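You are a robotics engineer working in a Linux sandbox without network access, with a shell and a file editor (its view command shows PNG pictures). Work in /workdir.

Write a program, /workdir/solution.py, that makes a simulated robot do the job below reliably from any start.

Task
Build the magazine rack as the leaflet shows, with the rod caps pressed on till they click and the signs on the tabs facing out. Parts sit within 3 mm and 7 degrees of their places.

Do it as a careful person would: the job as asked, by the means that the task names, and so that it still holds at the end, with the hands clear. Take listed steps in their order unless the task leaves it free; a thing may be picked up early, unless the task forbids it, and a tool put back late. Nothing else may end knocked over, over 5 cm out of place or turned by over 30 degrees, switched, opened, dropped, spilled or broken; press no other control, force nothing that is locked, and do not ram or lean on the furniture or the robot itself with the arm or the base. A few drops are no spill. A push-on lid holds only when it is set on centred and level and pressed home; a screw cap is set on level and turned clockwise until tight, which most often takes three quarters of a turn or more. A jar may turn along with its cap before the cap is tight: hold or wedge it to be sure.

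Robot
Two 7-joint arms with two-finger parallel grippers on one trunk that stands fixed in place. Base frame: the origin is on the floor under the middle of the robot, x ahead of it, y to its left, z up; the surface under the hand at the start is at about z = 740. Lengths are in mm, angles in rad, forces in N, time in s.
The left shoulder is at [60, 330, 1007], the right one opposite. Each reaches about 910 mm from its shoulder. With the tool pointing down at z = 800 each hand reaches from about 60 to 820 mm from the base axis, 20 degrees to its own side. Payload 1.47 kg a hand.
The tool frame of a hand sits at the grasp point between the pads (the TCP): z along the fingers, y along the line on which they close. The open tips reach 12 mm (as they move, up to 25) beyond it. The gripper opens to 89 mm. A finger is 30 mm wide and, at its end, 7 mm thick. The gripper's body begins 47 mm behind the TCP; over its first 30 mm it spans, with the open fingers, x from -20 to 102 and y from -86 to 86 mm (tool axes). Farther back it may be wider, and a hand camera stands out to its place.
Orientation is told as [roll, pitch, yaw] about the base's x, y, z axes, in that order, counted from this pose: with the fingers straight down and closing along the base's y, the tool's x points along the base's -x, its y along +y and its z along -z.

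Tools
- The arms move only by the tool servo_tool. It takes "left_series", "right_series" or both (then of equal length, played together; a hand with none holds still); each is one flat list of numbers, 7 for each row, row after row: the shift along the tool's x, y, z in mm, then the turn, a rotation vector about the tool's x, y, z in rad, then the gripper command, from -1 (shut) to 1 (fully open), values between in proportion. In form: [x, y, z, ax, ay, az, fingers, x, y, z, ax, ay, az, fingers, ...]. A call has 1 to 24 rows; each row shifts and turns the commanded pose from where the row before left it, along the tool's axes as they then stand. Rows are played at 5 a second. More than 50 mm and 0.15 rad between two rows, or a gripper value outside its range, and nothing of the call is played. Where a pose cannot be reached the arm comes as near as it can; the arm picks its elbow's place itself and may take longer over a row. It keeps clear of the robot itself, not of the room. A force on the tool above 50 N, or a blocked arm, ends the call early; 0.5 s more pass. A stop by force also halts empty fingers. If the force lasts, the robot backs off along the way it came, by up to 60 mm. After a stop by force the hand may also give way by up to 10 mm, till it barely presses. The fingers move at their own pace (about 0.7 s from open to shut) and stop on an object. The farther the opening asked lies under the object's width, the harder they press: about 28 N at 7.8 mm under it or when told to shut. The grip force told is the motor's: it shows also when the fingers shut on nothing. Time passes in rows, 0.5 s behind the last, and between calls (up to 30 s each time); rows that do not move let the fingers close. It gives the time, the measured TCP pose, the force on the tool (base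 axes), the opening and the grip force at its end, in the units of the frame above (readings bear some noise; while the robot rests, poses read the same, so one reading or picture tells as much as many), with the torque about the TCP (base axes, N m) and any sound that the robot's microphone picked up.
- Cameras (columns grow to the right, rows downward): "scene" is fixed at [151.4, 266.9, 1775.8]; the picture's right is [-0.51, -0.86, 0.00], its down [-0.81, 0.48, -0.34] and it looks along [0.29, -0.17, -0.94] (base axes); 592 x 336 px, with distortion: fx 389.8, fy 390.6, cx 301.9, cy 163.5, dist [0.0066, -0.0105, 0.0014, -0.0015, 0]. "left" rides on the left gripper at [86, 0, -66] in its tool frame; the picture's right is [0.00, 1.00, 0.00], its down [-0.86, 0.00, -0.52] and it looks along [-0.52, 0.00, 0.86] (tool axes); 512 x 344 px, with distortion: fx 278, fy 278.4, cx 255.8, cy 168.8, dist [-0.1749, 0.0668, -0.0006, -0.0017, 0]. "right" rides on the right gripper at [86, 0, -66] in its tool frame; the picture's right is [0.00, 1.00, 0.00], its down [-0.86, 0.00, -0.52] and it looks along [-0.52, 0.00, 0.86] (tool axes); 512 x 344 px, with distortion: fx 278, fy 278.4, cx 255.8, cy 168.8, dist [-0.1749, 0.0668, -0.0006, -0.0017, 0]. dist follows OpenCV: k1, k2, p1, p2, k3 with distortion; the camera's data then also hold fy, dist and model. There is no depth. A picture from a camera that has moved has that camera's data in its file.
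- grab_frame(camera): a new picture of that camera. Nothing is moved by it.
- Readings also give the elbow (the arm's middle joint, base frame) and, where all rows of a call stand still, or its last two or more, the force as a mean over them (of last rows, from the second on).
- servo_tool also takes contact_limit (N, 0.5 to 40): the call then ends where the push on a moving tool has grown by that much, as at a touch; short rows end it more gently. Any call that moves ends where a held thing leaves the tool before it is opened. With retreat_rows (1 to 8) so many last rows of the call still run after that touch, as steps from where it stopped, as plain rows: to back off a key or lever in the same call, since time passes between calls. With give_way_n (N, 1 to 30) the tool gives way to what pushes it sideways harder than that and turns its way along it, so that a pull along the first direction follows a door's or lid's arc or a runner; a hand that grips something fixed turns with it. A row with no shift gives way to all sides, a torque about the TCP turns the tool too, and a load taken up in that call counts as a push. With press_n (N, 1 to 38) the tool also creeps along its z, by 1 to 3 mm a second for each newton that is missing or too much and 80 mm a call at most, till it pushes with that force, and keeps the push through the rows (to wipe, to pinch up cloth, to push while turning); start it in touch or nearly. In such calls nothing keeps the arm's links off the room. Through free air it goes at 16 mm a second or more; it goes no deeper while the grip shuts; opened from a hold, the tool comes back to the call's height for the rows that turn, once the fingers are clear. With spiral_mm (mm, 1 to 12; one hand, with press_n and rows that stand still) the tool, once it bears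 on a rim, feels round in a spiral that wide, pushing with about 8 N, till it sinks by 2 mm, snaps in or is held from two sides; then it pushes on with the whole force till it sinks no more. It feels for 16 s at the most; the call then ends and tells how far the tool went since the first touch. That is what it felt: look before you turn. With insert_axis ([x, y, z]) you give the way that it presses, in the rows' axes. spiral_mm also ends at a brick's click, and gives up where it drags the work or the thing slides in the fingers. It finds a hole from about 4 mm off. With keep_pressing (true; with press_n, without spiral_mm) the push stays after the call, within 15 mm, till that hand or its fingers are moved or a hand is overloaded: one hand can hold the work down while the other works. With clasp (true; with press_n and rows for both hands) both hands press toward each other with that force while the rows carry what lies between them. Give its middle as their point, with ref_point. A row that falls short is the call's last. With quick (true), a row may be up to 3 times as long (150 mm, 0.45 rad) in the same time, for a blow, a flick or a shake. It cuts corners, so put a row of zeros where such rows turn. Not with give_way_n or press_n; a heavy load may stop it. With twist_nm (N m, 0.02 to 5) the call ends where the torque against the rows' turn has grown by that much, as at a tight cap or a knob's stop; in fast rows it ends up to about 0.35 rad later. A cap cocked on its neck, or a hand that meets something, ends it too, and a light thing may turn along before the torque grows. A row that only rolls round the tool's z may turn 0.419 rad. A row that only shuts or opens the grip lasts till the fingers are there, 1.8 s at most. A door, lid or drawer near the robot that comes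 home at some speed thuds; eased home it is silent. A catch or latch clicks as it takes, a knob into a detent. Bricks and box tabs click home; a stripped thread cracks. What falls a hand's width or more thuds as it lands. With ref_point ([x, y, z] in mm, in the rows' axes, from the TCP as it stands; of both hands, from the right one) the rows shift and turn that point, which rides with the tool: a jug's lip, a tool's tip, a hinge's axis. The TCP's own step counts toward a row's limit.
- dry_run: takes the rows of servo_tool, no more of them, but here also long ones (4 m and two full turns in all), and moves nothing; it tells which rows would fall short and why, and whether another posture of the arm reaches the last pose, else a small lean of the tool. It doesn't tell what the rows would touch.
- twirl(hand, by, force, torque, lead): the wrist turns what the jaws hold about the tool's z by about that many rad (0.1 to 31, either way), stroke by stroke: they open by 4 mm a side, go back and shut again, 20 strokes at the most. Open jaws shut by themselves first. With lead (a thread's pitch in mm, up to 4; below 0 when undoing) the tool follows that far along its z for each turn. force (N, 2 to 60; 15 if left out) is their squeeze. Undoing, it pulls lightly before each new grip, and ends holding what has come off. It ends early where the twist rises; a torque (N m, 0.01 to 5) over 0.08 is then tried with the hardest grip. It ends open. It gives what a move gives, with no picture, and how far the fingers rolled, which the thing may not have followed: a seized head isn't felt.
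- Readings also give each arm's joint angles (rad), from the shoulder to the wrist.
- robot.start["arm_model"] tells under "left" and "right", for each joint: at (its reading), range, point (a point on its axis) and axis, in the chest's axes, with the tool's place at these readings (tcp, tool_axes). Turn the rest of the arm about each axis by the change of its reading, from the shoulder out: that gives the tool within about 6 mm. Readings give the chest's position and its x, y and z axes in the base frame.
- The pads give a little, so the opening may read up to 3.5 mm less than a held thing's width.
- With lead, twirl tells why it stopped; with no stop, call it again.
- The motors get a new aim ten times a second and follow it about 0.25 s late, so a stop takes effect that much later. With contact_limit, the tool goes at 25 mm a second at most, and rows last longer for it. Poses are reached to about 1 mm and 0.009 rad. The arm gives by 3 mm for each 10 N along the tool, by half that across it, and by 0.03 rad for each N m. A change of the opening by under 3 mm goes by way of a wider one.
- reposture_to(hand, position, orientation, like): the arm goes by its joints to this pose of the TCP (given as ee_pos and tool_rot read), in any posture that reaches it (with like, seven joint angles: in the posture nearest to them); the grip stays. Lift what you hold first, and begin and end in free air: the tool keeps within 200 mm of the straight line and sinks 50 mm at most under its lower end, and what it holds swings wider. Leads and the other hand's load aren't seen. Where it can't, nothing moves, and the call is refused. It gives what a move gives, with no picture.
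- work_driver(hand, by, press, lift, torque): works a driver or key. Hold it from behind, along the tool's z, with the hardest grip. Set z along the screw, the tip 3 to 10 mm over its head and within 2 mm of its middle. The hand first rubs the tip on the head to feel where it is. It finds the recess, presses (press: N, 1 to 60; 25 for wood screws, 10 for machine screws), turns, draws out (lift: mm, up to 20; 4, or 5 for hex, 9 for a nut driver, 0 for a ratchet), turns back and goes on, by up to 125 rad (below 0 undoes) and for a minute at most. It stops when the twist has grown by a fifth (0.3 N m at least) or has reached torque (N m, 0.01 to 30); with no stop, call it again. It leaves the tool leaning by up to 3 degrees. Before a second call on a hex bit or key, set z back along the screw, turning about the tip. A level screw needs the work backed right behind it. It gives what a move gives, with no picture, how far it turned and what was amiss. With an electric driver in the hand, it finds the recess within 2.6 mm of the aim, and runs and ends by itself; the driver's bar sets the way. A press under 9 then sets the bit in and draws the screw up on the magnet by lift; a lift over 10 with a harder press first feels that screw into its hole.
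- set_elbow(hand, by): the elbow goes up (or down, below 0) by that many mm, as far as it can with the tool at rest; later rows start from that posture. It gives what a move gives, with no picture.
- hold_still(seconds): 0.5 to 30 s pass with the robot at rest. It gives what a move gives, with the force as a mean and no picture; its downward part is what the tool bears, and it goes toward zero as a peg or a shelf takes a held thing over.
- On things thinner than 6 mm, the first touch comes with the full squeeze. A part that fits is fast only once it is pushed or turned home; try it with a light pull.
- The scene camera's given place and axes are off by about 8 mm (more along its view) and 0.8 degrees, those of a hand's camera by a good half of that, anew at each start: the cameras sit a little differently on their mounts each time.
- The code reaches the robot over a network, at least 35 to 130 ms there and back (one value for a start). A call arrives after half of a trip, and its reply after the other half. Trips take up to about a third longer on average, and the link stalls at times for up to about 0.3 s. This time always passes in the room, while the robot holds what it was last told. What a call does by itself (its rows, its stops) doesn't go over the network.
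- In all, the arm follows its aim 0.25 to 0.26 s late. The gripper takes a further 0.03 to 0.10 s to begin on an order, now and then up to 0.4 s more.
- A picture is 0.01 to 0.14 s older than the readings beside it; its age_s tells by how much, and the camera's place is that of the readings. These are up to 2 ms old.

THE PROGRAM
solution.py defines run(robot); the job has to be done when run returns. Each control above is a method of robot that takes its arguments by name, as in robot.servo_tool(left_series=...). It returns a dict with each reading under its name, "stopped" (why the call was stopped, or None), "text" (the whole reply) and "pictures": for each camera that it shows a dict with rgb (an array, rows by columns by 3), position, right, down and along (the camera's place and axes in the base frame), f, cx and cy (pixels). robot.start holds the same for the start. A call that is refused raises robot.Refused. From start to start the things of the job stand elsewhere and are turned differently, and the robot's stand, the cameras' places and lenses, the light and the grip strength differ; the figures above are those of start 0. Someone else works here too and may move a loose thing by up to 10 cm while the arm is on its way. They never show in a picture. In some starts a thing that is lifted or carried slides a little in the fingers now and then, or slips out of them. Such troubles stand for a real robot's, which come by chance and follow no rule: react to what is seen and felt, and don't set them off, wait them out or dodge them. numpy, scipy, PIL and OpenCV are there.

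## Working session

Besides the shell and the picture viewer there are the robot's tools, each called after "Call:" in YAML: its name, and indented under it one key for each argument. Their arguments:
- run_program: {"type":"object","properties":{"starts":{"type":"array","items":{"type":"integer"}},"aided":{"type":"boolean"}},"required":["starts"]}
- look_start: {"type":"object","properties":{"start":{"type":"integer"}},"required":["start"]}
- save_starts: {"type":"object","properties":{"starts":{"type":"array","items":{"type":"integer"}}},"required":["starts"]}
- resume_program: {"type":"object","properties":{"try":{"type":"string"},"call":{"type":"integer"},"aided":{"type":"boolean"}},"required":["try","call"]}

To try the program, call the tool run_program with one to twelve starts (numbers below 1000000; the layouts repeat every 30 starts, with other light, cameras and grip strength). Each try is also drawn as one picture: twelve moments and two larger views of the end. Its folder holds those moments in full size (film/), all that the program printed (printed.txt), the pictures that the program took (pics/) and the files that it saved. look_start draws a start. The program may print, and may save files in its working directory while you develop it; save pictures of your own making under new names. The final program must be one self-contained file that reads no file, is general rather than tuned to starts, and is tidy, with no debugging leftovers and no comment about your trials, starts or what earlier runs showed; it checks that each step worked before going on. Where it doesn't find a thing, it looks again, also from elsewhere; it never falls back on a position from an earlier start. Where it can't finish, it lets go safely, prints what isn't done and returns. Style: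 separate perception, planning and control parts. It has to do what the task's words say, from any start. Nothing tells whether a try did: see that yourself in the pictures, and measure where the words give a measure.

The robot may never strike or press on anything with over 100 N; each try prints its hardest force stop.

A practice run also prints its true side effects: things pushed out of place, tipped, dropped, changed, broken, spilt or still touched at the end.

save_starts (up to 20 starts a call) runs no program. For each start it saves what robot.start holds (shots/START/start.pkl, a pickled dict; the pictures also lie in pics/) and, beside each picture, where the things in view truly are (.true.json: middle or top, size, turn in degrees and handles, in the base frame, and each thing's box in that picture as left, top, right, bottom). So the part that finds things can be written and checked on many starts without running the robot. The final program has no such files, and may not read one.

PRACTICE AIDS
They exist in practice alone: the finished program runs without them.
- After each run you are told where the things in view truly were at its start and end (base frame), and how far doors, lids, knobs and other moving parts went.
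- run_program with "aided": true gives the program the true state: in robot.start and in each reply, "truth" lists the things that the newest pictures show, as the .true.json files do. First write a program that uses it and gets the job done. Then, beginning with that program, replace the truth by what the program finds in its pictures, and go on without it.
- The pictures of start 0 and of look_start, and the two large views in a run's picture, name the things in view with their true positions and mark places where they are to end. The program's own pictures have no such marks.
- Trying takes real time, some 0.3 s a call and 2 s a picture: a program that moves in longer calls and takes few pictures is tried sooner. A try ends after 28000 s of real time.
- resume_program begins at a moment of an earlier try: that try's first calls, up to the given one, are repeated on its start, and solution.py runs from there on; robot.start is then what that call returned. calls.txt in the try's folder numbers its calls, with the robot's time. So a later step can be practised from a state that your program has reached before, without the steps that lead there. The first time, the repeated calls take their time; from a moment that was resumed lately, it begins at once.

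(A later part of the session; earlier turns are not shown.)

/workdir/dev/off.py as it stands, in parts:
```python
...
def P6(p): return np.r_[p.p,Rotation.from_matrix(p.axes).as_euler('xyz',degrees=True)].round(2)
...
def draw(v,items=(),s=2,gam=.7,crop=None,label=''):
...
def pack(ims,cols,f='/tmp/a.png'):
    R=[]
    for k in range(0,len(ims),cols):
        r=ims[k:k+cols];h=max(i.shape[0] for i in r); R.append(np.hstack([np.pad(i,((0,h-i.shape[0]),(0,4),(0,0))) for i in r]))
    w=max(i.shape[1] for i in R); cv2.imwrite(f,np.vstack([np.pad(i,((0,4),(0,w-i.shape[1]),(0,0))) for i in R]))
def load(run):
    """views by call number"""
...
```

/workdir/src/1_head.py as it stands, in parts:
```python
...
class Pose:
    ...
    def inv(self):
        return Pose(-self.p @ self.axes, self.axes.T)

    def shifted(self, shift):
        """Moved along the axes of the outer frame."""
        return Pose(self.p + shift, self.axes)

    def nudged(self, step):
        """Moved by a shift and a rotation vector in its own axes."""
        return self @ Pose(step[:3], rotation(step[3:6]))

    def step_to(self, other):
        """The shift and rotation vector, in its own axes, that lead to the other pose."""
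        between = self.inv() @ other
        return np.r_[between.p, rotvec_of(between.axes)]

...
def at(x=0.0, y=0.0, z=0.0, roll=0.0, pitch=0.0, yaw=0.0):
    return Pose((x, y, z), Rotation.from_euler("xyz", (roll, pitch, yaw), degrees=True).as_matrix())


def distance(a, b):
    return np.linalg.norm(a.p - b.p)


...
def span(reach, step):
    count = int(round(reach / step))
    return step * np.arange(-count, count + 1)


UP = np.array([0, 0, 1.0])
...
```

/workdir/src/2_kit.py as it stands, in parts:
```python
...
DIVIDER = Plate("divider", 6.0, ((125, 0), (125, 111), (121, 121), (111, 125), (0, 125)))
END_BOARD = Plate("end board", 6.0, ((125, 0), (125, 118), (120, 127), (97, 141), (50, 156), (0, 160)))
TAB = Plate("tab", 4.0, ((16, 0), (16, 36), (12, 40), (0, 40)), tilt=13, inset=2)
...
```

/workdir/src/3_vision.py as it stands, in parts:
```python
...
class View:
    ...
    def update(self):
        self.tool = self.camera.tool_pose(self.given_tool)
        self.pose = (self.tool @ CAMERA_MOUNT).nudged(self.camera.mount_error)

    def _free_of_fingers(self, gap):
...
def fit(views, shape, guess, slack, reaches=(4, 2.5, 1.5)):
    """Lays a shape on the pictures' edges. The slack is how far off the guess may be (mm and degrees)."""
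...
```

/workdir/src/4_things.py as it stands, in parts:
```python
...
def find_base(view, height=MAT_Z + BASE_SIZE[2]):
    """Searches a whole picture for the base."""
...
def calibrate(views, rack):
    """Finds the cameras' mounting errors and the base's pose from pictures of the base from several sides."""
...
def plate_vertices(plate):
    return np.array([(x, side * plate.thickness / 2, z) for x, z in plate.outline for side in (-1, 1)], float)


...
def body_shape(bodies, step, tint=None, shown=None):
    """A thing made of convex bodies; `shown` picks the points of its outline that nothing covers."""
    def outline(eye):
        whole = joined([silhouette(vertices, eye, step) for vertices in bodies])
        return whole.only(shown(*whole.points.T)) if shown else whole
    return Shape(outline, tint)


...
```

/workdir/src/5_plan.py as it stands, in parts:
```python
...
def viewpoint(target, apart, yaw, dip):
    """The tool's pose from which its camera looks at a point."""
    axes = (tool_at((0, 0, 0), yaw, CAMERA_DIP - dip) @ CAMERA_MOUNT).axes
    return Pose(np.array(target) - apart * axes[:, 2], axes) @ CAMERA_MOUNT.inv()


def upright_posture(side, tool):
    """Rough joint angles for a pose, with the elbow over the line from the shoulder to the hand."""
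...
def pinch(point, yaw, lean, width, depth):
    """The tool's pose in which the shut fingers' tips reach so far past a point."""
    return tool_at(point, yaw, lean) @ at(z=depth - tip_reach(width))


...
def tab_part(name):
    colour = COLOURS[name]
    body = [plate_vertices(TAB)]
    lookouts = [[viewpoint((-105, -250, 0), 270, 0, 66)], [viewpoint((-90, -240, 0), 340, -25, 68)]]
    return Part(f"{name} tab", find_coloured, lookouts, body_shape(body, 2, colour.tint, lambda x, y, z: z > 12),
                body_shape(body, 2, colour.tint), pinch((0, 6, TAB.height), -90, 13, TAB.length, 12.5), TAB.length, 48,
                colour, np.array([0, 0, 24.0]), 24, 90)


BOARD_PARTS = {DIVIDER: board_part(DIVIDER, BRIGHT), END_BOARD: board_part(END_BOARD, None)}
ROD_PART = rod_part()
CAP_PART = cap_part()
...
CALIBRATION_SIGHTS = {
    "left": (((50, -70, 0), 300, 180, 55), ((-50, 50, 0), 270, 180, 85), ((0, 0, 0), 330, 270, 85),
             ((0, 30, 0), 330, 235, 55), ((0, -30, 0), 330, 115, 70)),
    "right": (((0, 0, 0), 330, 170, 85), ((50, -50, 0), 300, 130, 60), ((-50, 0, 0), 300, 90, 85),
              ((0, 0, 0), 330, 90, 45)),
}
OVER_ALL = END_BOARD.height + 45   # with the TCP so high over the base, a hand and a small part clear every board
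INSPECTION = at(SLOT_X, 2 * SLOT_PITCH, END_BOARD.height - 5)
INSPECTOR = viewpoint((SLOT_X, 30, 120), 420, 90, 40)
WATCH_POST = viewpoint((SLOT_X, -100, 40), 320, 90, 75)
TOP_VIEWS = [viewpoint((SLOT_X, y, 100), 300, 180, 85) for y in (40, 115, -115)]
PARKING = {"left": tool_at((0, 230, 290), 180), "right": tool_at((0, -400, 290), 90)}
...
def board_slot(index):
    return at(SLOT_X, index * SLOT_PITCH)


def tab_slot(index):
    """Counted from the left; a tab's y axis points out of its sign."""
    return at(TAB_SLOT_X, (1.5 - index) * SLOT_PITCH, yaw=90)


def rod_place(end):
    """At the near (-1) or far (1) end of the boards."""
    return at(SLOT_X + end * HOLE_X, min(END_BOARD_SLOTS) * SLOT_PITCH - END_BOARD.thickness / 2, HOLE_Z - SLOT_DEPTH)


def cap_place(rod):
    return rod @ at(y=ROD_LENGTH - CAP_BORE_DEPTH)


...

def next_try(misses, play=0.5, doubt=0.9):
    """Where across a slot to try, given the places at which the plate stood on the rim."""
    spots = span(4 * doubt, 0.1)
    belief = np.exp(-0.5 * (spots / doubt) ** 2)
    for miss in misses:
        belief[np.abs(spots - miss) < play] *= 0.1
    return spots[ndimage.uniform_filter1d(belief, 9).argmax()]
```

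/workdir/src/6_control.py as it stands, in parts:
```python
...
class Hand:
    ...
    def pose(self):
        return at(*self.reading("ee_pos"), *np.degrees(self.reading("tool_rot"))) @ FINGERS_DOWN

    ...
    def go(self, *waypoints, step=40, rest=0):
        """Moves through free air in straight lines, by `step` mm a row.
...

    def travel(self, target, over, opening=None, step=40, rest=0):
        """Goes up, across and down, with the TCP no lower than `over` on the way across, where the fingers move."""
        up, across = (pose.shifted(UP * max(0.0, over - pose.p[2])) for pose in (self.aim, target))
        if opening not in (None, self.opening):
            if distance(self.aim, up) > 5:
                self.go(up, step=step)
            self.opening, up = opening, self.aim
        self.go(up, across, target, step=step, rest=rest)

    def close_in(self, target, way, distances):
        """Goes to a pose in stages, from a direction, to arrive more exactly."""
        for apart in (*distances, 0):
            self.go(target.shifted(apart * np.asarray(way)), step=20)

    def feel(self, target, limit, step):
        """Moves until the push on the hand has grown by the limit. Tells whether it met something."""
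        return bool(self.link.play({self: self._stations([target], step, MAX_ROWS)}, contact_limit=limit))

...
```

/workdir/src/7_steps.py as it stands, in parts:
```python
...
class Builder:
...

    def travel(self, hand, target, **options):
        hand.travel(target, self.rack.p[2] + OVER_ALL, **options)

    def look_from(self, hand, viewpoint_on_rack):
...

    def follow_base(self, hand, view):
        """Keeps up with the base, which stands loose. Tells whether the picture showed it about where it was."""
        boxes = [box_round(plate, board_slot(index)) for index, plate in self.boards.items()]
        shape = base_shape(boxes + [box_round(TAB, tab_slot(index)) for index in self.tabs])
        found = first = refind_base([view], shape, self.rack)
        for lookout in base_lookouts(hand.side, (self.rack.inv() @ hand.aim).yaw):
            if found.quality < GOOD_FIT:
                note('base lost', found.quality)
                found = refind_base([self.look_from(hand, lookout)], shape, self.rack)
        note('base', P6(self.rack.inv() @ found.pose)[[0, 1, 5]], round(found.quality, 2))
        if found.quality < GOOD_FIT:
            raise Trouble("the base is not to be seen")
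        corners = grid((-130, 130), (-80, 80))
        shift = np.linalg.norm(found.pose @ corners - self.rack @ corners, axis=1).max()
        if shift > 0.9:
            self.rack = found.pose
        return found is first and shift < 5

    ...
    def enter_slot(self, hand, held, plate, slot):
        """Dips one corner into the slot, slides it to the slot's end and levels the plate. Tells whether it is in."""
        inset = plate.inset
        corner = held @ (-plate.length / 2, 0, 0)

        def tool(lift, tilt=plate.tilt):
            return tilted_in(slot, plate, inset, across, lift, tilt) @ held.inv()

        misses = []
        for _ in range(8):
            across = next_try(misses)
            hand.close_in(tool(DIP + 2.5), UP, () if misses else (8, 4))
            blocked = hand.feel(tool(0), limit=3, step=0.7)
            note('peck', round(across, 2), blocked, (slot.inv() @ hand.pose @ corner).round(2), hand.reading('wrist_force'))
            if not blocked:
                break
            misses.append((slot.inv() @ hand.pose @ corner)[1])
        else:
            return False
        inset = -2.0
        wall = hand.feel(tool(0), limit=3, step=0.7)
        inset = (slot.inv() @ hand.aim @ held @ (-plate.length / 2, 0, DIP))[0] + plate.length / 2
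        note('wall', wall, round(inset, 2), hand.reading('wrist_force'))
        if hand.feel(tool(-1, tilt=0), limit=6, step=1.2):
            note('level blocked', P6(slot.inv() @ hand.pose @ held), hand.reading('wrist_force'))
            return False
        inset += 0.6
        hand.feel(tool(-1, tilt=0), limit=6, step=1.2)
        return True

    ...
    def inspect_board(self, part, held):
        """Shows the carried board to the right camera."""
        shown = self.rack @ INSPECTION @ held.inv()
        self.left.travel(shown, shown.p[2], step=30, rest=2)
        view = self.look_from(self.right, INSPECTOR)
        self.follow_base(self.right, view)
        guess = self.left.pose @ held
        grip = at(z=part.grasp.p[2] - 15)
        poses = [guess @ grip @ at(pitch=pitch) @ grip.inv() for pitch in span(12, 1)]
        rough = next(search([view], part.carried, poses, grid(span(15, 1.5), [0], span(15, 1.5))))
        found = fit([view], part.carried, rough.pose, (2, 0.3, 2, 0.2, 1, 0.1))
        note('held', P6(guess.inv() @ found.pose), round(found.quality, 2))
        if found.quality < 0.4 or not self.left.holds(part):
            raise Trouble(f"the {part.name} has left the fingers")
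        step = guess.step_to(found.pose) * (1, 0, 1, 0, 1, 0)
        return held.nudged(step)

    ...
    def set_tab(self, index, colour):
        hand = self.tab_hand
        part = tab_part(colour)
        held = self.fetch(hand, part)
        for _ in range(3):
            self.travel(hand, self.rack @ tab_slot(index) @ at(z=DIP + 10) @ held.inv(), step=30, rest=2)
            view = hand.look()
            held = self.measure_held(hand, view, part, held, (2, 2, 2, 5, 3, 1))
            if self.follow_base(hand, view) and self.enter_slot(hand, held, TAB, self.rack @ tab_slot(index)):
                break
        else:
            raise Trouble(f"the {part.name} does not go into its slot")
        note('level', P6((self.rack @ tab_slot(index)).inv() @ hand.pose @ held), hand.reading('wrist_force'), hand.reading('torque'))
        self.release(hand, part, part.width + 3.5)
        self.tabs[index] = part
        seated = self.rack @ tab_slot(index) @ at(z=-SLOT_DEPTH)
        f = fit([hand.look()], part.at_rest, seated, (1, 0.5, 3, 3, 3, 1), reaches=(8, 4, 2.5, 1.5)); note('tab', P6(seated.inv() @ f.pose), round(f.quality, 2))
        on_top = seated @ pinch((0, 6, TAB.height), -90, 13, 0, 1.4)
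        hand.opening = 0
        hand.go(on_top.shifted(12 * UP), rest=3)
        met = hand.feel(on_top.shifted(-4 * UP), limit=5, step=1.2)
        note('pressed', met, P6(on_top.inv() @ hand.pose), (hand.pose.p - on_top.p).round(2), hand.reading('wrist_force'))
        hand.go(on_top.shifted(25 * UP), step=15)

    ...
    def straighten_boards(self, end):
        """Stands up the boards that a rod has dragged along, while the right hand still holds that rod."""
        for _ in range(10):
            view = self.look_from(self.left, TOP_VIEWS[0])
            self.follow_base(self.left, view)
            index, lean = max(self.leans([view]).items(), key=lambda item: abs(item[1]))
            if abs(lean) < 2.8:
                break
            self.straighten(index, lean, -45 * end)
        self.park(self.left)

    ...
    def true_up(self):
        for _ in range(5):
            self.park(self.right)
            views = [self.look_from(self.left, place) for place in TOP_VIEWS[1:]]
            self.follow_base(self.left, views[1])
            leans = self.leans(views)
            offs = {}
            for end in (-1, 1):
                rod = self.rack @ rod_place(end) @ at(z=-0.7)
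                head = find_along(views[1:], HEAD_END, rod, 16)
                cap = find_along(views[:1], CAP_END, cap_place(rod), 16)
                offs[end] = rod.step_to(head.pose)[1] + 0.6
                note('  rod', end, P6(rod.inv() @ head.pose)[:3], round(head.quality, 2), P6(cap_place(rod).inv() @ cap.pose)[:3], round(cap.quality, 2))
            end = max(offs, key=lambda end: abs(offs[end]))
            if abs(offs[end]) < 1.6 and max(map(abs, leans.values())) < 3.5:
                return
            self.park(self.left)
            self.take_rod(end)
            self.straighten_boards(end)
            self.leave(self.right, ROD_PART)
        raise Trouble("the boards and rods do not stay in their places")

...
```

```bash
cd /workdir; grep -v cand runs/017_start3/notes.txt | cut -c1-170; tail -5 runs/017_start31/trace.txt | cut -c1-400
```

```text
[0] ===== finding the base
[16] cal [464.86  60.33 768.01  -0.04  -0.04   0.06] 0.9609375 [-2.45 -1.1  -5.76  8.98 -7.53 -4.14]
[25] cal [464.89  60.34 768.46  -0.02  -0.03   0.09] 0.9659616655651024 [ 3.37  0.82  8.09 -0.55  1.22  4.43]
[25] ===== divider 1
[34] close divider [ -0.23 259.11 -19.54  -0.     0.     0.06] 0.91
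[38] grip 0 6.0 [-0.01  0.89  0.03  0.13 -0.03  0.05]
[42] base [ 0.15 -0.27 -0.02] 0.96
[42] held [ 0.68  0.29  0.57 -0.71 -0.02 -0.01] 0.78
[47] peck 0.0 True [-120.8     0.65    1.07] [0.9, -1.1, -1.1]
[49] peck -0.3 True [-120.46   -0.39   -0.36] [0.4, 0.0, -1.2]
[51] peck -1.3 True [-121.44   -1.41    0.45] [-0.5, 0.0, -1.2]
[53] peck 1.6 True [-120.63    1.41    0.43] [0.1, 1.2, -0.4]
[55] peck -0.5 True [-120.9    -0.67    0.17] [0.5, -0.5, -0.2]
[57] peck 0.3 False [-119.63    0.17   -4.92] [-0.5, -0.1, -0.5]
[58] wall False -2.0 [2.9, -0.2, -1.4]
[61] seated [ 0.02 -0.62 -9.05 -0.1  -0.16  0.01] [0.0, 0.3, -0.2] [0.04, -0.19, -0.07]
[64] ===== divider 2
[67] close divider [  0.28 163.23 -19.24  -0.     0.     0.05] 0.89
[71] grip 0 6.0 [ 0.44  0.21 -0.33 -0.21 -0.26  0.16]
[75] base [ 0.17 -0.19  0.  ] 0.96
[75] held [-0.55  0.21  0.32 -0.57 -0.11  0.01] 0.89
[80] peck 0.0 False [-120.      0.67   -5.2 ] [0.8, -1.1, -2.1]
[81] wall False -2.0 [2.4, -0.6, -0.4]
[84] seated [-0.68  0.63 -8.97  0.19  0.09 -0.05] [1.1, -0.9, 0.3] [-0.04, 0.03, 0.0]
[87] ===== divider 3
[90] close divider [ -0.35 355.07 -20.44  -0.     0.     0.05] 0.94
[94] grip 0 5.9 [ 0.66 -0.15 -0.39  0.13  0.08 -0.18]
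[98] base [ 0.17 -0.06 -0.02] 0.97
[98] held [ 0.83  0.23  1.75 -0.65  0.   -0.01] 0.92
[103] peck 0.0 True [-122.9     0.77    0.62] [-0.6, 0.1, -0.5]
[105] peck -0.2 True [-122.2     0.33    0.76] [-1.0, -0.3, -0.4]
[107] peck -0.6 False [-120.43   -0.77   -5.54] [-1.3, -0.9, -1.2]
[108] wall False -2.0 [2.7, -0.1, 0.0]
[111] seated [-0.51 -1.1  -8.71  0.13 -0.08 -0.11] [0.1, 0.9, -0.1] [0.05, 0.03, 0.02]
[114] ===== end board 1
[124] close end board [ -0.76 307.09 -19.98   0.     0.     0.04] 0.89
[128] grip 0 5.9 [-0.49  0.48  0.38  0.13 -0.03  0.21]
[132] base [ 0.33 -0.04 -0.02] 0.94
[132] held [ 1.35 -0.02 -0.25  0.21  0.06 -0.01] 0.75
[137] peck 0.0 True [-121.44   -0.03   -0.38] [-0.9, -0.2, -1.1]
[139] peck 0.9 False [-121.06    0.81   -3.74] [-0.1, 0.0, -0.2]
[140] wall False -2.0 [1.3, 0.5, -0.7]
[143] seated [ -0.29   0.58 -10.35  -0.04   0.09  -0.06] [2.3, -0.5, 4.9] [0.06, 0.19, -0.02]
[146] ===== end board 2
[149] close end board [ -0.04 210.93 -19.77   0.     0.     0.04] 0.89
[153] grip 0 5.9 [ 0.05 -0.28  0.02  0.02 -0.03  0.15]
[157] base [ 0.38 -0.21 -0.02] 1.0
[157] held [ 0.49  0.02 -0.57  0.13 -0.02  0.03] 0.83
[162] peck 0.0 True [-121.9     0.41   -1.05] [0.4, -0.7, -1.5]
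[164] peck -0.5 False [-120.55   -0.24   -3.03] [-0.7, -0.4, -2.6]
[165] wall False -2.0 [1.2, 0.9, -1.1]
[168] seated [ -0.23  -0.16 -10.08   0.19   0.01  -0.18] [-0.3, 0.5, 6.1] [0.0, 0.16, 0.01]
[171] ===== near rod
[174] base [-0.2  -0.15 -0.03] 1.0
[179] close rod [ 120.29 -349.92   -1.95    0.2     0.     -0.01] 0.85
[183] grip 0 21.7 [ 0.48  0.03  0.33 -0.07 -0.03 -0.08]
[186] held [ 0.16 -0.58  0.06 -0.18  0.    0.2 ] 0.72
[190] rod False [ 1.32 -1.53  0.25 -0.1   0.1  -0.16] [-2.1, -0.6, 0.1] [-0.03, 0.02, 0.09]
[192] base [-0.54  0.26  0.09] 0.75
[192]   leans [(-2, 10.9, 0.87), (-1, -0.4, 0.99), (0, 0.3, 0.84), (1, -0.1, 0.79), (2, -0.2, 0.94)]
[201] base [-0.62  0.01  0.34] 0.82
[201]   leans [(-2, -0.6, 1.0), (-1, -0.4, 0.99), (0, 0.3, 0.9), (1, 0.0, 0.81), (2, -0.3, 0.94)]
[204] ===== far rod
[208] base [ 0.62 -0.22 -0.39] 1.0
[210] close rod [  50.57 -349.71   -2.12    0.42    0.      0.01] 0.82
[214] grip 0 21.6 [-0.63 -0.06  0.07 -0.08  0.02 -0.11]
[217] held [-0.13 -0.8   0.67 -0.43  0.    0.39] 0.76
[221] rod False [ 0.58 -1.42 -0.46 -0.12  0.1  -0.12] [0.7, -0.8, 0.6] [-0.01, 0.0, 0.03]
[223] base [-0.68 -0.01  0.36] 0.7
[223]   leans [(-2, 11.5, 0.89), (-1, -0.2, 0.97), (0, 0.4, 0.89), (1, 8.7, 0.88), (2, 10.6, 0.66)]
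[232] base [-0.14 -0.66 -0.42] 0.68
[232]   leans [(-2, 0.3, 0.93), (-1, 0.4, 0.99), (0, 1.1, 0.9), (1, 9.4, 0.89), (2, 11.3, 0.66)]
[241] base [0.36 0.44 0.04] 0.68
[241]   leans [(-2, 0.3, 0.94), (-1, 0.4, 0.99), (0, 1.0, 0.89), (1, 9.2, 0.88), (2, 0.4, 0.94)]
[250] base [0.33 0.77 0.09] 0.72
[250]   leans [(-2, -0.5, 0.96), (-1, -0.4, 0.99), (0, 0.3, 0.89), (1, -0.3, 0.8), (2, -0.3, 0.93)]
[253] ===== near cap
[259] close rod cap [ -24.97 -311.08   -8.81    0.18    0.      0.11] 0.98
[263] grip 0 21.9 [ 0.11  0.15 -0.64 -0.11  0.16 -0.16]
[267] base [0.31 0.02 0.02] 1.0
[267] head [ 1.09 -0.75 -1.11  0.   -0.    0.  ] 1.0
[274] held [-0.2   1.05  1.32  0.18  0.   -0.08] 0.87
[278] False [ 0.44  1.57 -0.17 -0.09  0.11  0.07] [-0.1, 0.5, -0.1] [-0.7, -0.1, 0.9] [ 0.29  0.5  -0.19] 
[279] None [ 0.4   0.79  0.41 -0.04  0.11 -0.05] [0.4, 2.7, 1.6] [-0.2, -3.0, 0.1] [ 0.19  0.7  -0.09] snap
[280] eased [ 0.65  0.05  0.55 -0.15  0.23 -0.06] [-1.1, 2.0, 0.6] [0.6, -2.4, 0.0] [ 0.49 -0.   -0.09] snap
[285] base [-0.02  0.02  0.03] 0.7
[285]   leans [(-2, -0.3, 0.96), (-1, -0.1, 0.97), (0, 0.5, 0.9), (1, -0.0, 0.82), (2, -0.1, 0.95)]
[288] sounds snap
[288] ===== far cap
[291] close rod cap [ -25.07 -231.19   -8.63    0.69   -0.     -0.08] 0.89
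[295] grip 0 21.9 [-0.57  0.48 -0.42  0.16 -0.18  0.11]
[299] base [ 0.52  0.03 -0.06] 1.0
[299] head [ 0.74 -0.67 -0.38 -0.    0.    0.11] 1.0
[306] held [ 0.3   1.02  1.44 -0.49  0.    0.49] 0.74
[310] False [ 0.21  1.91  0.23 -0.08  0.17  0.1 ] [0.6, 0.6, -0.6] [0.5, 0.2, -0.2] [ 0.8   0.71 -0.46] 
[311] None [ 0.38  1.41  0.63 -0.08  0.17  0.33] [0.3, 2.6, 0.3] [-0.6, -2.2, 0.2] [ 0.9   1.11 -0.56] snap
[312] eased [-0.45  0.03  1.2  -0.31  0.17  0.21] [-0.3, 1.5, 1.2] [-0.2, 0.6, -1.2] [-0.08 -0.02  0.29] snap
[317] base [0.31 0.02 0.04] 0.7
[317]   leans [(-2, -0.4, 0.94), (-1, -0.2, 0.97), (0, 0.5, 0.88), (1, -0.1, 0.82), (2, -0.1, 0.91)]
[320] sounds snap
[320] ===== true
[325] base [0.32 0.18 0.11] 0.9
[325]   leans [(-2, -0.3, 0.92), (-1, -0.4, 0.96), (0, 0.1, 0.99), (1, -0.3, 0.99), (2, -0.2, 0.92)]
[325]   rod -1 [ 0.07 -1.51 -0.02] 1.0 [-0.93 -1.2   0.22] 1.0
[325]   rod 1 [ 0.06 -1.68  0.03] 0.96 [ 0.45 -1.32 -0.02] 1.0
[325] ===== prep
[329] ===== green tab
[334] close green tab [-109.2  -291.39  -20.3    -0.06   -0.     89.42] 1.0
[338] grip 0 32.3 [-0.09  1.11 -0.12  0.16  0.08  0.29]
[341] held [ 1.49 -0.11  0.11  0.58 -0.52  1.23] 0.44
[341] base [ 0.77 -0.17  0.02] 0.86
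[345] peck 0.0 True [-13.38   0.47  -0.31] [0.1, 0.5, 0.3]
[347] peck -0.5 True [-12.48  -0.64  -0.41] [-0.3, -0.9, 0.1]
[349] peck 1.4 True [-11.8    1.09  -0.25] [-0.1, 0.1, 0.3]
[351] peck -1.6 False [-12.7   -0.91  -4.45] [-0.1, -0.4, 0.6]
[352] wall True -0.48 [-0.4, 0.6, 0.5]
[354] level [-0.46 -0.93 -5.76 -0.1   0.16  0.26] [-0.2, 0.6, -0.3] [0.01, 0.02, 0.0]
[357] tab [-1.39 -0.36  0.47 -0.48  2.56 -2.81] 0.74
[359] pressed True [-0.67 -0.47 -0.2   0.06  0.02 -0.15] [ 0.61 -0.47  0.35] [-0.4, -0.4, 0.6]
[360] ===== pink tab
[366] close pink tab [-109.76 -165.02  -20.21    0.43   -0.     89.91] 1.0
[370] grip 0 31.9 [ 0.25  0.22 -0.99 -0.16 -0.12 -0.12]
[373] held [ 0.13 -0.87  0.74 -1.64  0.1  -0.27] 0.84
[373] base [ 1.04 -0.16  0.09] 0.8
[377] peck 0.0 False [-13.01  -0.15  -3.15] [-0.4, -0.8, 0.5]
[378] wall False -2.0 [0.0, 2.5, 0.8]
[380] level [-0.37 -0.5  -4.66 -0.29 -0.45  0.24] [-2.0, 2.5, -1.1] [0.16, 0.05, -0.01]
[383] tab [-0.63  0.07 -1.29  1.5   0.31  0.12] 0.93
[385] pressed True [-0.56  0.23 -0.41 -0.04 -0.15 -0.12] [0.45 0.23 0.53] [-0.5, 0.0, 1.1]
[386] ===== yellow tab
[392] close yellow tab [-111.31 -353.99  -20.25   -0.08   -0.     89.69] 1.0
[396] grip 0 32.0 [-0.3   0.6  -0.82  0.16 -0.02  0.03]
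[399] held [-0.69  4.12  1.21  2.51  2.19 -0.1 ] 0.43
[399] base [-0.52  0.11  0.01] 0.84
[403] peck 0.0 True [-13.78  -0.21   0.98] [-0.2, 0.2, 0.7]
[405] peck 0.7 True [-13.67   1.39   0.68] [0.7, 0.0, 1.3]
[407] peck 0.4 True [-13.48   0.59   0.78] [0.2, -0.3, 0.3]
[409] peck -1.2 True [-14.04  -0.85   0.55] [-0.3, -0.9, -0.6]
[411] peck -1.8 True [-13.05  -1.75   0.95] [-0.6, 0.0, 0.0]
[413] peck 0.1 True [-13.64  -0.05   0.85] [-0.1, 0.4, 0.7]
[415] peck 0.9 True [-13.44   1.65   1.05] [0.3, 0.3, 0.7]
[417] peck 0.7 True [-13.38   0.82   0.75] [0.3, -0.4, 0.2]
[419] held [-0.19  2.47 -2.68 18.52  2.53  0.67] 0.31
[419] base [-0.26  0.06  0.03] 0.84
[423] peck 0.0 True [-12.81   0.19  -2.37] [-0.5, -0.2, 1.4]
[425] peck -0.8 False [-13.4   -0.52  -2.79] [1.0, 0.5, 2.5]
[426] wall True 0.73 [0.3, 0.7, 4.0]
[428] level [-0.42 -1.31 -2.27 -0.48  0.51 -0.18] [0.6, -0.4, 6.2] [-0.09, -0.16, -0.01]
[431] tab [-1.26 -0.22  3.79  0.63  1.02  0.07] 0.26
[433] pressed False [ 1.   -0.67  3.14 -0.02 -0.26 -0.  ] [-0.27 -0.67 -3.28] [0.2, -0.3, -0.2]
[434] ===== blue tab
[440] close blue tab [-111.   -228.32  -20.18    0.08    0.     89.69] 1.0
[444] grip 0 31.9 [-0.82  0.24  0.06  0.    0.17  0.08]
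[447] held [-0.39 -1.44 -0.12 -0.37  0.78 -0.01] 1.0
[447] base [-0.54  0.24 -0.09] 0.76
[451] peck 0.0 False [-13.3   -0.41  -4.1 ] [0.9, -0.6, -0.8]
[452] wall True -0.36 [-0.3, 1.6, -0.3]
[454] level [ 0.53 -0.41 -5.75 -0.29 -0.12  0.12] [1.2, -1.4, 0.5] [-0.08, -0.11, 0.0]
[457] tab [ 0.21 -0.06 -1.15  0.85  0.04  0.34] 1.0
[459] pressed True [ 0.09 -0.37 -0.44 -0.25 -0.21 -0.  ] [-0.19 -0.37  0.4 ] [-0.3, 0.6, 0.7]
18 servo  t35.4 r n18 [392.9, 213.8, 1001.4] [  0.1  26.2 169.9] F[0.6, -0.4, 0.5] T[-0.01, 0.02, -0.03] g88.8 e1224
19 grab_ {'camera': 'right'}
20 servo  t38.0 r n9 [506.6, 110.7, 960.7] [ -0.1   1.2 130.3] F[0.1, 0.2, -0.2] T[0.05, -0.02, 0.0] g88.8 e1210
21 grab_ {'camera': 'right'}
22 servo  t40.0 r n10 [415.4, 187.5, 973.4] [  2.2  17.1 105.1] F[-0.7, 0.4, 0.3] T[-0.02, -0.02, -0.02] g88.8 e1098 right hand out of reach, approached as far as the arm can: row 5 (row 5: the arm is stretched; short by 5.0 mm and 0.017 rad)
```

```bash
cd /workdir && cat dev/kin.py; cat > /tmp/h.py <<'E'
exec(open('dev/off.py').read())
log,V=load('017_start3')
cal=[V[k] for k in list(V)[:10]]
rack=calibrate(cal,find_base(cal[0]).pose).pose
for v in V.values(): v.update()
ims=[]
for k,c in ((341,'green'),(373,'pink'),(399,'yellow'),(447,'blue'),(392,'yellow'),(357,'green')):
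    p=tab_part(c); v=V[k]
    g=v.tool@p.grasp.inv()
    f=fit([v],p.carried,g,(2,2,2,5,3,1),reaches=(8,4,2.5,1.5))
    im=draw(v,[(p.carried,g),(p.carried,f.pose)] if k not in(392,357) else [],s=3,gam=.55)
    ims.append(im[380:850,520:1020].copy())
pack(ims,3)
E
python3 /tmp/h.py
```

```text
import numpy as np, pickle
from scipy.spatial.transform import Rotation as Rot
from scipy.optimize import least_squares
R0=np.diag([-1.,1.,-1.])
def rpy(r=0,p=0,y=0): return Rot.from_euler('xyz',[r,p,y]).as_matrix()@R0
def deg(r=0,p=0,y=0): return rpy(*np.radians([r,p,y]))
class Kin:
    def __init__(s,start,h):
        m=start['arm_model'][h]; c=np.array(start['chest position'])
        s.q0=np.array(m['at']); s.rng=np.array(m['range']); s.pt=np.array(m['point'])+c
        s.ax=np.array(m['axis']); s.ax/=np.linalg.norm(s.ax,axis=1)[:,None]
        s.tcp=np.array(m['tcp'])+c; s.R=Rot.from_matrix(np.array(m['tool_axes']).T).as_matrix()
    def fk(s,q):
        R=np.eye(3);t=np.zeros(3);P=[];A=[]
        for i in range(7):
            P.append(R@s.pt[i]+t);A.append(R@s.ax[i])
            Q=Rot.from_rotvec(s.ax[i]*(q[i]-s.q0[i])).as_matrix()
            t=t+R@(s.pt[i]-Q@s.pt[i]);R=R@Q
        return R@s.tcp+t,R@s.R,np.array(P),np.array(A)
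    def ik(s,p,R,q,w=1.):
        def f(q):
            a,b,P,A=s.fk(q)
            return np.r_[a-p,300*Rot.from_matrix(b@R.T).as_rotvec(),w*0.01*(1400-P[3,2]),w*20*np.maximum(0,np.maximum(q-s.rng[:,1],s.rng[:,0]-q)+0.3)]
        r=least_squares(f,np.clip(q,s.rng[:,0]+.01,s.rng[:,1]-.01),bounds=(s.rng[:,0],s.rng[:,1]))
        return r.x,np.linalg.norm(r.fun[:6]),s.fk(r.x)[2]
if __name__=='__main__':
    np.set_printoptions(precision=2,suppress=True,linewidth=200)
    st=pickle.load(open('shots/0/start.pkl','rb'))
    K={h:Kin(st,h) for h in ('left','right')}
    for s in range(1,30,3):
        d=pickle.load(open(f'shots/{s}/start.pkl','rb'))
        for h in K: print(s,h,K[h].fk(d[h+'_joint angles'])[0]-d[h+'_ee_pos'],d[h+'_joint angles'],d[h+'_elbow'])
    def best(h,p,R):
        o=[]
        for j7 in (-2.5,0,2.5):
          for j1 in (-.8,0,.8):
            q,e,P=K[h].ik(np.array(p,float),R,np.array([j1,-.2,0,1.5,0,1.4,j7]))
            o.append((round(e/3),-P[3,2],q,P))
        o.sort(key=lambda x:x[:2]); return f'err {o[0][0]*3} q {o[0][2]} elbow {o[0][3][3].round()} wrist {o[0][3][4].round()}'
    for B in ([415,210],[465,10],[515,160],[415,60]):
        x,y=B; print(B)
        for n,h,p,R in [('brd','left',[x,y+355,874],deg(0,0,180)),('brdup','left',[x,y+355,1080],deg(0,0,180)),('slot','left',[x,y-84,880],deg(0,0,180)),
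            ('rod','right',[x+120,y-360,780],deg(0,-15,90)),('rodin','right',[x+125,y-100,850],deg(0,-15,90)),('rodin','right',[x-100,y-100,850],deg(0,-15,90)),
            ('cap','left',[x-25,y-299,775],deg(0,0,-90)),('capon','left',[x-100,y+100,850],deg(0,0,-90)),('capon','left',[x+125,y+100,850],deg(0,0,-90)),
            ('tabR','right',[x-110,y-354,790],deg(0,-20,0)),('tabR','right',[x-135,y+63,800],deg(0,-20,0)),('tabL','left',[x-110,y-354,790],deg(0,-20,0)),('tabL','left',[x-135,y+63,800],deg(0,-20,0))]:
            print('  ',n,h,p,best(h,p,R))
```

View /tmp/a.png

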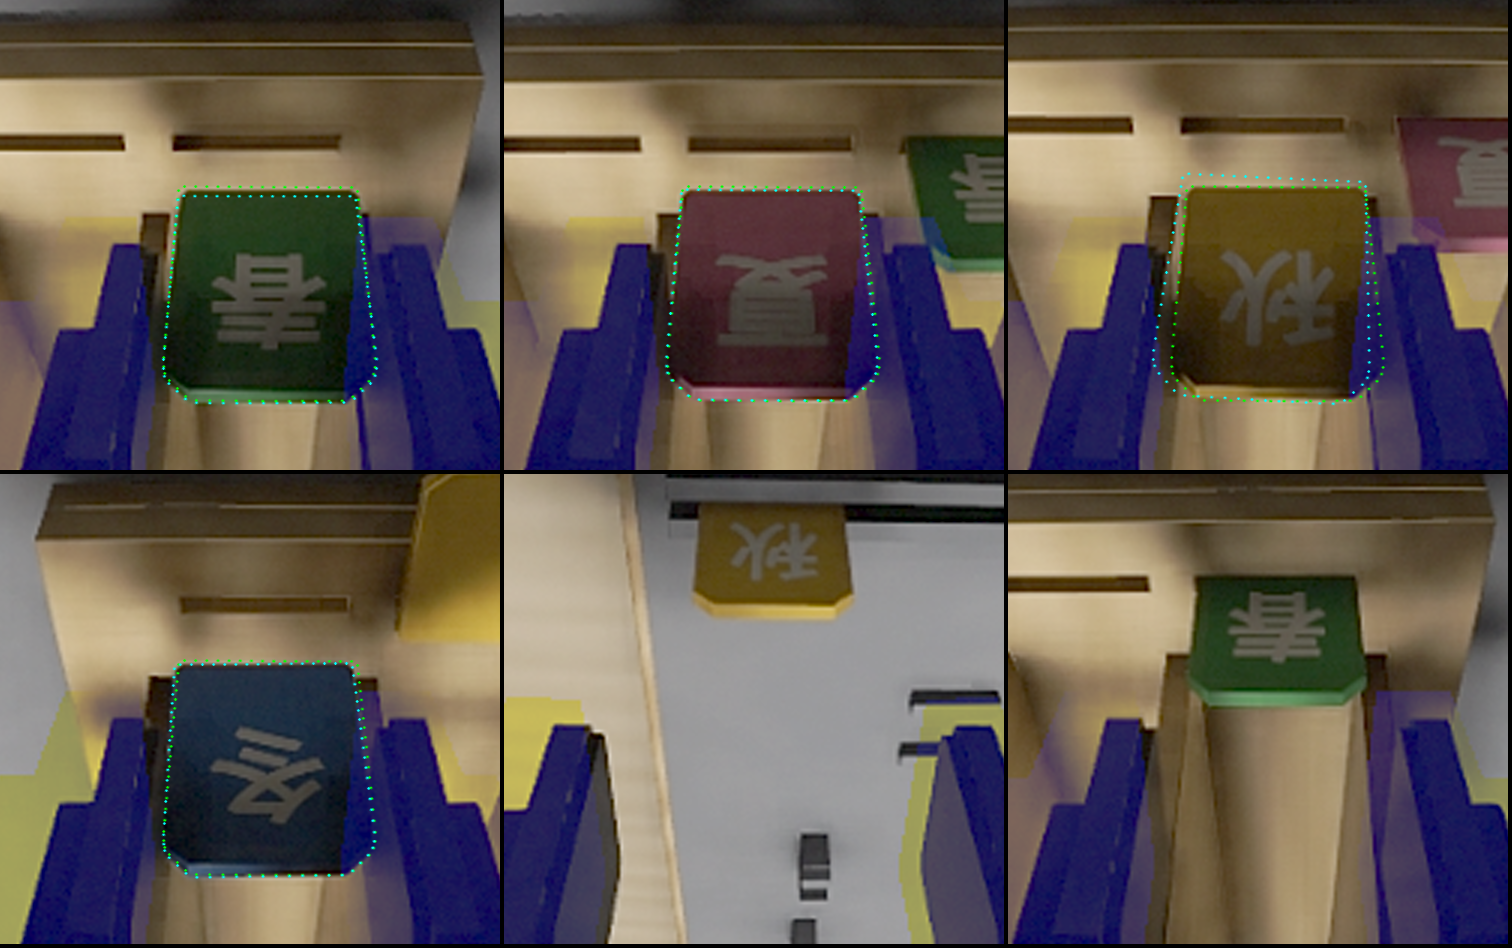

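```bash
cd /workdir && cat > /tmp/h.py <<'E'
exec(open('dev/off.py').read())
for run,L in (('017_start3',((341,'green'),(373,'pink'),(399,'yellow'),(419,'yellow'),(447,'blue'))),('016_start3',((332,'green'),(358,'pink')))):
  log,V=load(run)
  cal=[V[k] for k in list(V)[:10]]
  rack=calibrate(cal,find_base(cal[0]).pose).pose
  for v in V.values(): v.update(); v.free=v._free_of_fingers(v.gap)
  sh=body_shape([plate_vertices(TAB)],2)
  for k,c in L:
    p=tab_part(c); v=V[k]
    g=v.tool@p.grasp.inv()
    f=fit([v],sh,g,(.5,1.5,1.5,4,1,1),reaches=(8,4,2.5,1.5))
    print(k,c,P6(g.inv()@f.pose),round(f.quality,2))
  for k,i in ((357,0),(383,1),(457,3),(431,2)) if run=='017_start3' else ((344,0),(368,1)):
    s=rack@tab_slot(i)@at(z=-10); sh2=body_shape([plate_vertices(TAB)],2,None,lambda x,y,z:z>12)
    f=fit([V[k]],sh2,s,(1,.5,3,3,2,1),reaches=(8,4,2.5,1.5)); print('  seated',k,P6(s.inv()@f.pose),round(f.quality,2))
E
python3 /tmp/h.py
cat > dev/reach.py <<'E'
exec(open('/workdir/dev/off.py').read())
sys.path.insert(0,'/workdir/dev'); from kin import Kin
st=pickle.load(open('/workdir/shots/0/start.pkl','rb')); K={h:Kin(st,h) for h in('left','right')}
LAY=[(415,60),(415,110),(415,160),(415,210),(465,10),(465,60),(465,110),(465,160),(465,210),(515,60),(515,160)]
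def ik(h,T):
    q,e,P=K[h].ik(T.p,T.axes,np.array(upright_posture(h,T)))
    r=K[h].rng
    return q,e,P,np.minimum(q-r[:,0],r[:,1]-q)
def report(name,h,fn,lays=LAY):
    out=[]
    for B in lays:
        rack=at(*B,769); T=rack@fn
        q,e,P,m=ik(h,T)
        bad= e>1 or q[3]<0.75 or m.min()<0.15
        if bad: out.append(f"{B}:e{e:.0f} q4={q[3]:.2f} m{m.argmin()+1}={m.min():.2f} el{P[3,2]:.0f}")
    print(name,h,'OK' if not out else out)
if __name__=='__main__':
    print(K['left'].rng)
    for h in K:
        for i,s in enumerate(CALIBRATION_SIGHTS[h]): report(f'cal{i}',h,viewpoint(*s))
        report('park',h,PARKING[h])
    report('inspector','right',INSPECTOR); report('watch','right',WATCH_POST)
    for i,v in enumerate(TOP_VIEWS): report(f'top{i}','left',v)
    for p in (BOARD_PARTS[DIVIDER],ROD_PART,CAP_PART):
        for i,l in enumerate(p.lookouts):
            for j,v in enumerate(l): report(f'{p.name} look {i}{j}','right' if p is ROD_PART else 'left',v)
    for y in (163,355):
        for z in (-20,155): report(f'board {y} {z}','left',at(0,y,z)@BOARD_PARTS[END_BOARD].grasp)
    for z in(-10,155): report(f'slot {z}','left',board_slot(-2)@at(z=z)@BOARD_PARTS[END_BOARD].grasp)
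    for x in(50,120): report('rod pick','right',at(x,-330,-2)@ROD_PART.grasp)
    for e in(-1,1):
        report(f'rod in {e}','right',rod_place(e)@ROD_PART.grasp); report(f'rod up {e}','right',(rod_place(e)@ROD_PART.grasp@at(z=-60)).shifted((0,0,70)))
        report(f'cap on {e}','left',cap_place(rod_place(e))@CAP_PART.grasp)
    for y in(-230,-310):
        for z in (-9,190): report(f'cap pick {y} {z}','left',at(-25,y,z)@CAP_PART.grasp)
    t=tab_part('green')
    for h in K:
        lays=[B for B in LAY if (B[1]<135)==(h=='left')]
        for i,l in enumerate(t.lookouts): report(f'tab look {i}',h,l[0],lays)
        for y in(-165,-354):
            for z in(-20,150): report(f'tab pick {y} {z}',h,at(-110,y,z,yaw=90)@t.grasp,lays)
        for i in(0,3):
            for z in(-10,150): report(f'tab slot {i} {z}',h,tab_slot(i)@at(z=z)@t.grasp,lays)
E
python3 dev/reach.py
```

```text
341 green [ 0.77  2.19  3.07 -4.58 -0.35  0.63] 0.92
373 pink [-0.23 -1.4  -0.36 -6.55  0.49 -0.49] 0.9
399 yellow [-0.06 -0.46 -0.28 -1.24  0.65 -0.94] 0.86
419 yellow [-0.18  0.96  1.17 -3.08  0.17 -0.39] 0.88
447 blue [-0.77 -0.59  0.24 -0.81  0.52  0.2 ] 0.96
  seated 357 [ 0.1  -0.11 -2.56 -0.77  0.35 -0.73] 0.87
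  seated 383 [-0.93 -0.09 -2.71 -0.85  0.46 -0.33] 0.87
  seated 457 [ 0.08 -0.12 -1.01  1.81 -0.25  0.4 ] 0.98
  seated 431 [-0.83 -0.47  2.65  2.6  -0.7  -0.35] 0.52
332 green [ 0.77  1.8   2.89 -9.71  0.12  0.04] 0.78
358 pink [-0.4  -1.21  1.09 -7.06  1.11 -0.41] 0.88
  seated 344 [-0.35  0.07 -3.89  2.3   0.02 -0.01] 0.98
  seated 368 [ 0.29 -0.32  0.8  -5.03 -0.69 -6.38] 0.67
[[-3.05  3.05]
 [-2.02  2.06]
 [-3.05  3.05]
 [-0.05  3.16]
 [-3.05  3.05]
 [-1.66  3.11]
 [-3.05  3.05]]
cal0 left ['(515, 60):e0 q4=0.55 m4=0.60 el1121']
cal1 left OK
cal2 left OK
cal3 left OK
cal4 left OK
park left OK
cal0 right OK
cal1 right OK
cal2 right ['(415, 160):e8 q4=0.40 m4=0.46 el1105', '(415, 210):e41 q4=0.40 m7=0.44 el1101', '(465, 160):e24 q4=0.40 m4=0.45 el1102', '(465, 210):e57 q4=0.40 m4=0.45 el1099', '(515, 160):e43 q4=0.40 m4=0.45 el1099']
cal3 right OK
park right OK
inspector right OK
watch right OK
top0 left OK
top1 left OK
top2 left OK
divider look 00 left OK
divider look 01 left OK
divider look 02 left OK
divider look 10 left OK
divider look 11 left OK
divider look 12 left OK
rod look 00 right OK
rod look 10 right OK
rod look 11 right OK
rod cap look 00 left OK
rod cap look 10 left OK
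board 163 -20 left OK
board 163 155 left OK
board 355 -20 left OK
board 355 155 left OK
slot -10 left OK
slot 155 left OK
rod pick right OK
rod pick right OK
rod in -1 right OK
rod up -1 right OK
cap on -1 left OK
rod in 1 right OK
rod up 1 right OK
cap on 1 left OK
cap pick -230 -9 left OK
cap pick -230 190 left OK
cap pick -310 -9 left OK
cap pick -310 190 left ['(465, 10):e1 q4=0.47 m7=0.48 el1113', '(515, 60):e0 q4=0.75 m7=0.60 el1155']
tab look 0 left OK
tab look 1 left OK
tab pick -165 -20 left OK
tab pick -165 150 left OK
tab pick -354 -20 left OK
tab pick -354 150 left ['(465, 10):e14 q4=0.40 m4=0.45 el1096', '(515, 60):e0 q4=0.74 m4=0.79 el1149']
tab slot 0 -10 left OK
tab slot 0 150 left OK
tab slot 3 -10 left OK
tab slot 3 150 left OK
tab look 0 right OK
tab look 1 right OK
tab pick -165 -20 right OK
tab pick -165 150 right OK
tab pick -354 -20 right OK
tab pick -354 150 right OK
tab slot 0 -10 right OK
tab slot 0 150 right OK
tab slot 3 -10 right OK
tab slot 3 150 right OK
```

```bash
cd /workdir && python3 - <<'E'
s=open('src/6_control.py').read()
a=s.index('    def travel('); b=s.index('    def close_in(')
s=s[:a]+s[b:]
open('src/6_control.py','w').write(s)

s=open('src/5_plan.py').read()
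a=s.index('def next_try(')
s=s[:a]+'''def next_try(misses):
    """Where across a slot to try, given the places at which the plate stood on the rim."""
    spots = span(5, 0.1)
    belief = (1 + (spots / 0.8) ** 2) ** -1.5
    for miss in misses:
        belief *= 1 - 0.8 * np.exp(-0.5 * ((spots - miss) / 0.55) ** 2)
    return spots[ndimage.gaussian_filter1d(belief, 6).argmax()]


def route(start, end):
    """The corners of a way in the rack's frame: up, across and down. Right of the rack it may stay lower."""
    def raised(pose, height=None):
        return pose.shifted(UP * max(0.0, (height or (OVER_ALL if pose.p[1] > CLEAR_OF_RACK else 110)) - pose.p[2]))

    up, down = raised(start), raised(end)
    if (up.p[1] > CLEAR_OF_RACK) == (down.p[1] > CLEAR_OF_RACK):
        return [up, down, end]
    border = up.nudged(up.step_to(down) * (CLEAR_OF_RACK - up.p[1]) / (down.p[1] - up.p[1]))
    return [up, raised(border, OVER_ALL), down, end]


'''
s=s.replace('''INSPECTION = at(''','''CLEAR_OF_RACK = -210.0             # and right of this y they pass beside it
INSPECTION = at(''')
s=s.replace("body_shape(body, 2, colour.tint), pinch(","body_shape(body, 2), pinch(")
s=s.replace("((50, -70, 0), 300, 180, 55)","((30, -50, 0), 300, 180, 58)")
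s=s.replace("((-50, 0, 0), 300, 90, 85)","((-50, -50, 0), 290, 90, 74)")
open('src/5_plan.py','w').write(s)

s=open('src/7_steps.py').read()
s=s.replace('''    def travel(self, hand, target, **options):
        hand.travel(target, self.rack.p[2] + OVER_ALL, **options)
''','''    def travel(self, hand, target, opening=None, step=40, rest=0):
        """Takes a hand over everything to a pose. Its fingers move only once they are up."""
        corners = [self.rack @ pose for pose in route(self.rack.inv() @ hand.aim, self.rack.inv() @ target)]
        if opening not in (None, hand.opening):
            if distance(hand.aim, corners[0]) > 5:
                hand.go(corners.pop(0), step=step)
            hand.opening = opening
        hand.go(*corners, step=step, rest=rest)
''')
s=s.replace('''        self.left.travel(shown, shown.p[2], step=30, rest=2)
''','''        self.left.go(self.left.aim.shifted(UP * (shown.p[2] - self.left.aim.p[2])), shown, step=30, rest=2)
''')
s=s.replace("def follow_base(self, hand, view):","def follow_base(self, hand, view, noise=0.9):").replace("if shift > 0.9:","if shift > noise:")
s=s.replace('''            self.follow_base(self.left, view)
''','''            self.follow_base(self.left, view, noise=2.5)
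''').replace("self.follow_base(self.left, views[1])","self.follow_base(self.left, views[1], noise=1.5)")
s=s.replace("self.follow_base(hand, view) and","self.follow_base(hand, view, noise=0) and")
s=s.replace("(2, 2, 2, 5, 3, 1))","(0.4, 2, 0.4, 2.5, 0.7, 0.7))")
s=s.replace('''        hand.feel(tool(-1, tilt=0), limit=6, step=1.2)
        return True
''','''        hand.feel(tool(-1, tilt=0), limit=6, step=1.2)
        return (slot.inv() @ hand.pose @ held).p[2] < -3.5
''')
open('src/7_steps.py','w').write(s)
E
python3 dev/reach.py | grep -v OK; cat > /tmp/h.py <<'E'
exec(open('dev/off.py').read())
m=[]
for i in range(10):
    m.append(next_try(m)); 
print(np.round(m,1))
for run,L in (('017_start3',((341,'green'),(373,'pink'),(399,'yellow'),(419,'yellow'),(447,'blue'))),('016_start3',((332,'green'),(358,'pink')))):
  log,V=load(run)
  cal=[V[k] for k in list(V)[:10]]
  rack=calibrate(cal,find_base(cal[0]).pose).pose
  for v in V.values(): v.update(); v.free=v._free_of_fingers(v.gap)
  for k,c in L:
    p=tab_part(c); v=V[k]
    g=v.tool@p.grasp.inv()
    f=fit([v],p.carried,g,(0.4, 2, 0.4, 2.5, 0.7, 0.7),reaches=(8,4,2.5,1.5))
    print(k,c,P6(g.inv()@f.pose),round(f.quality,2))
E
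python3 /tmp/h.py; ./build.sh ""
```

```text
[[-3.05  3.05]
 [-2.02  2.06]
 [-3.05  3.05]
 [-0.05  3.16]
 [-3.05  3.05]
 [-1.66  3.11]
 [-3.05  3.05]]
cap pick -310 190 left ['(465, 10):e1 q4=0.47 m7=0.48 el1113', '(515, 60):e0 q4=0.75 m7=0.60 el1155']
tab pick -354 150 left ['(465, 10):e14 q4=0.40 m4=0.45 el1096', '(515, 60):e0 q4=0.74 m4=0.79 el1149']
[ 0.   0.  -0.9  1.  -1.3  1.   2.1 -0.2 -2.3  2.9]
341 green [ 0.31 -0.64  0.4  -1.37 -0.32  0.49] 0.88
373 pink [-0.24 -1.17 -0.16 -6.7   0.34 -0.3 ] 0.92
399 yellow [ 0.06 -0.28 -0.15 -1.09  0.   -0.2 ] 0.94
419 yellow [-0.1   0.02  0.4  -2.62  0.05 -0.18] 0.86
447 blue [-0.75 -0.81  0.08 -0.75  0.49  0.21] 0.98
332 green [-0.21 -1.36 -0.41 -5.56  0.46 -0.35] 0.92
358 pink [-0.32 -2.14  0.35 -6.68  1.   -0.19] 0.92
```

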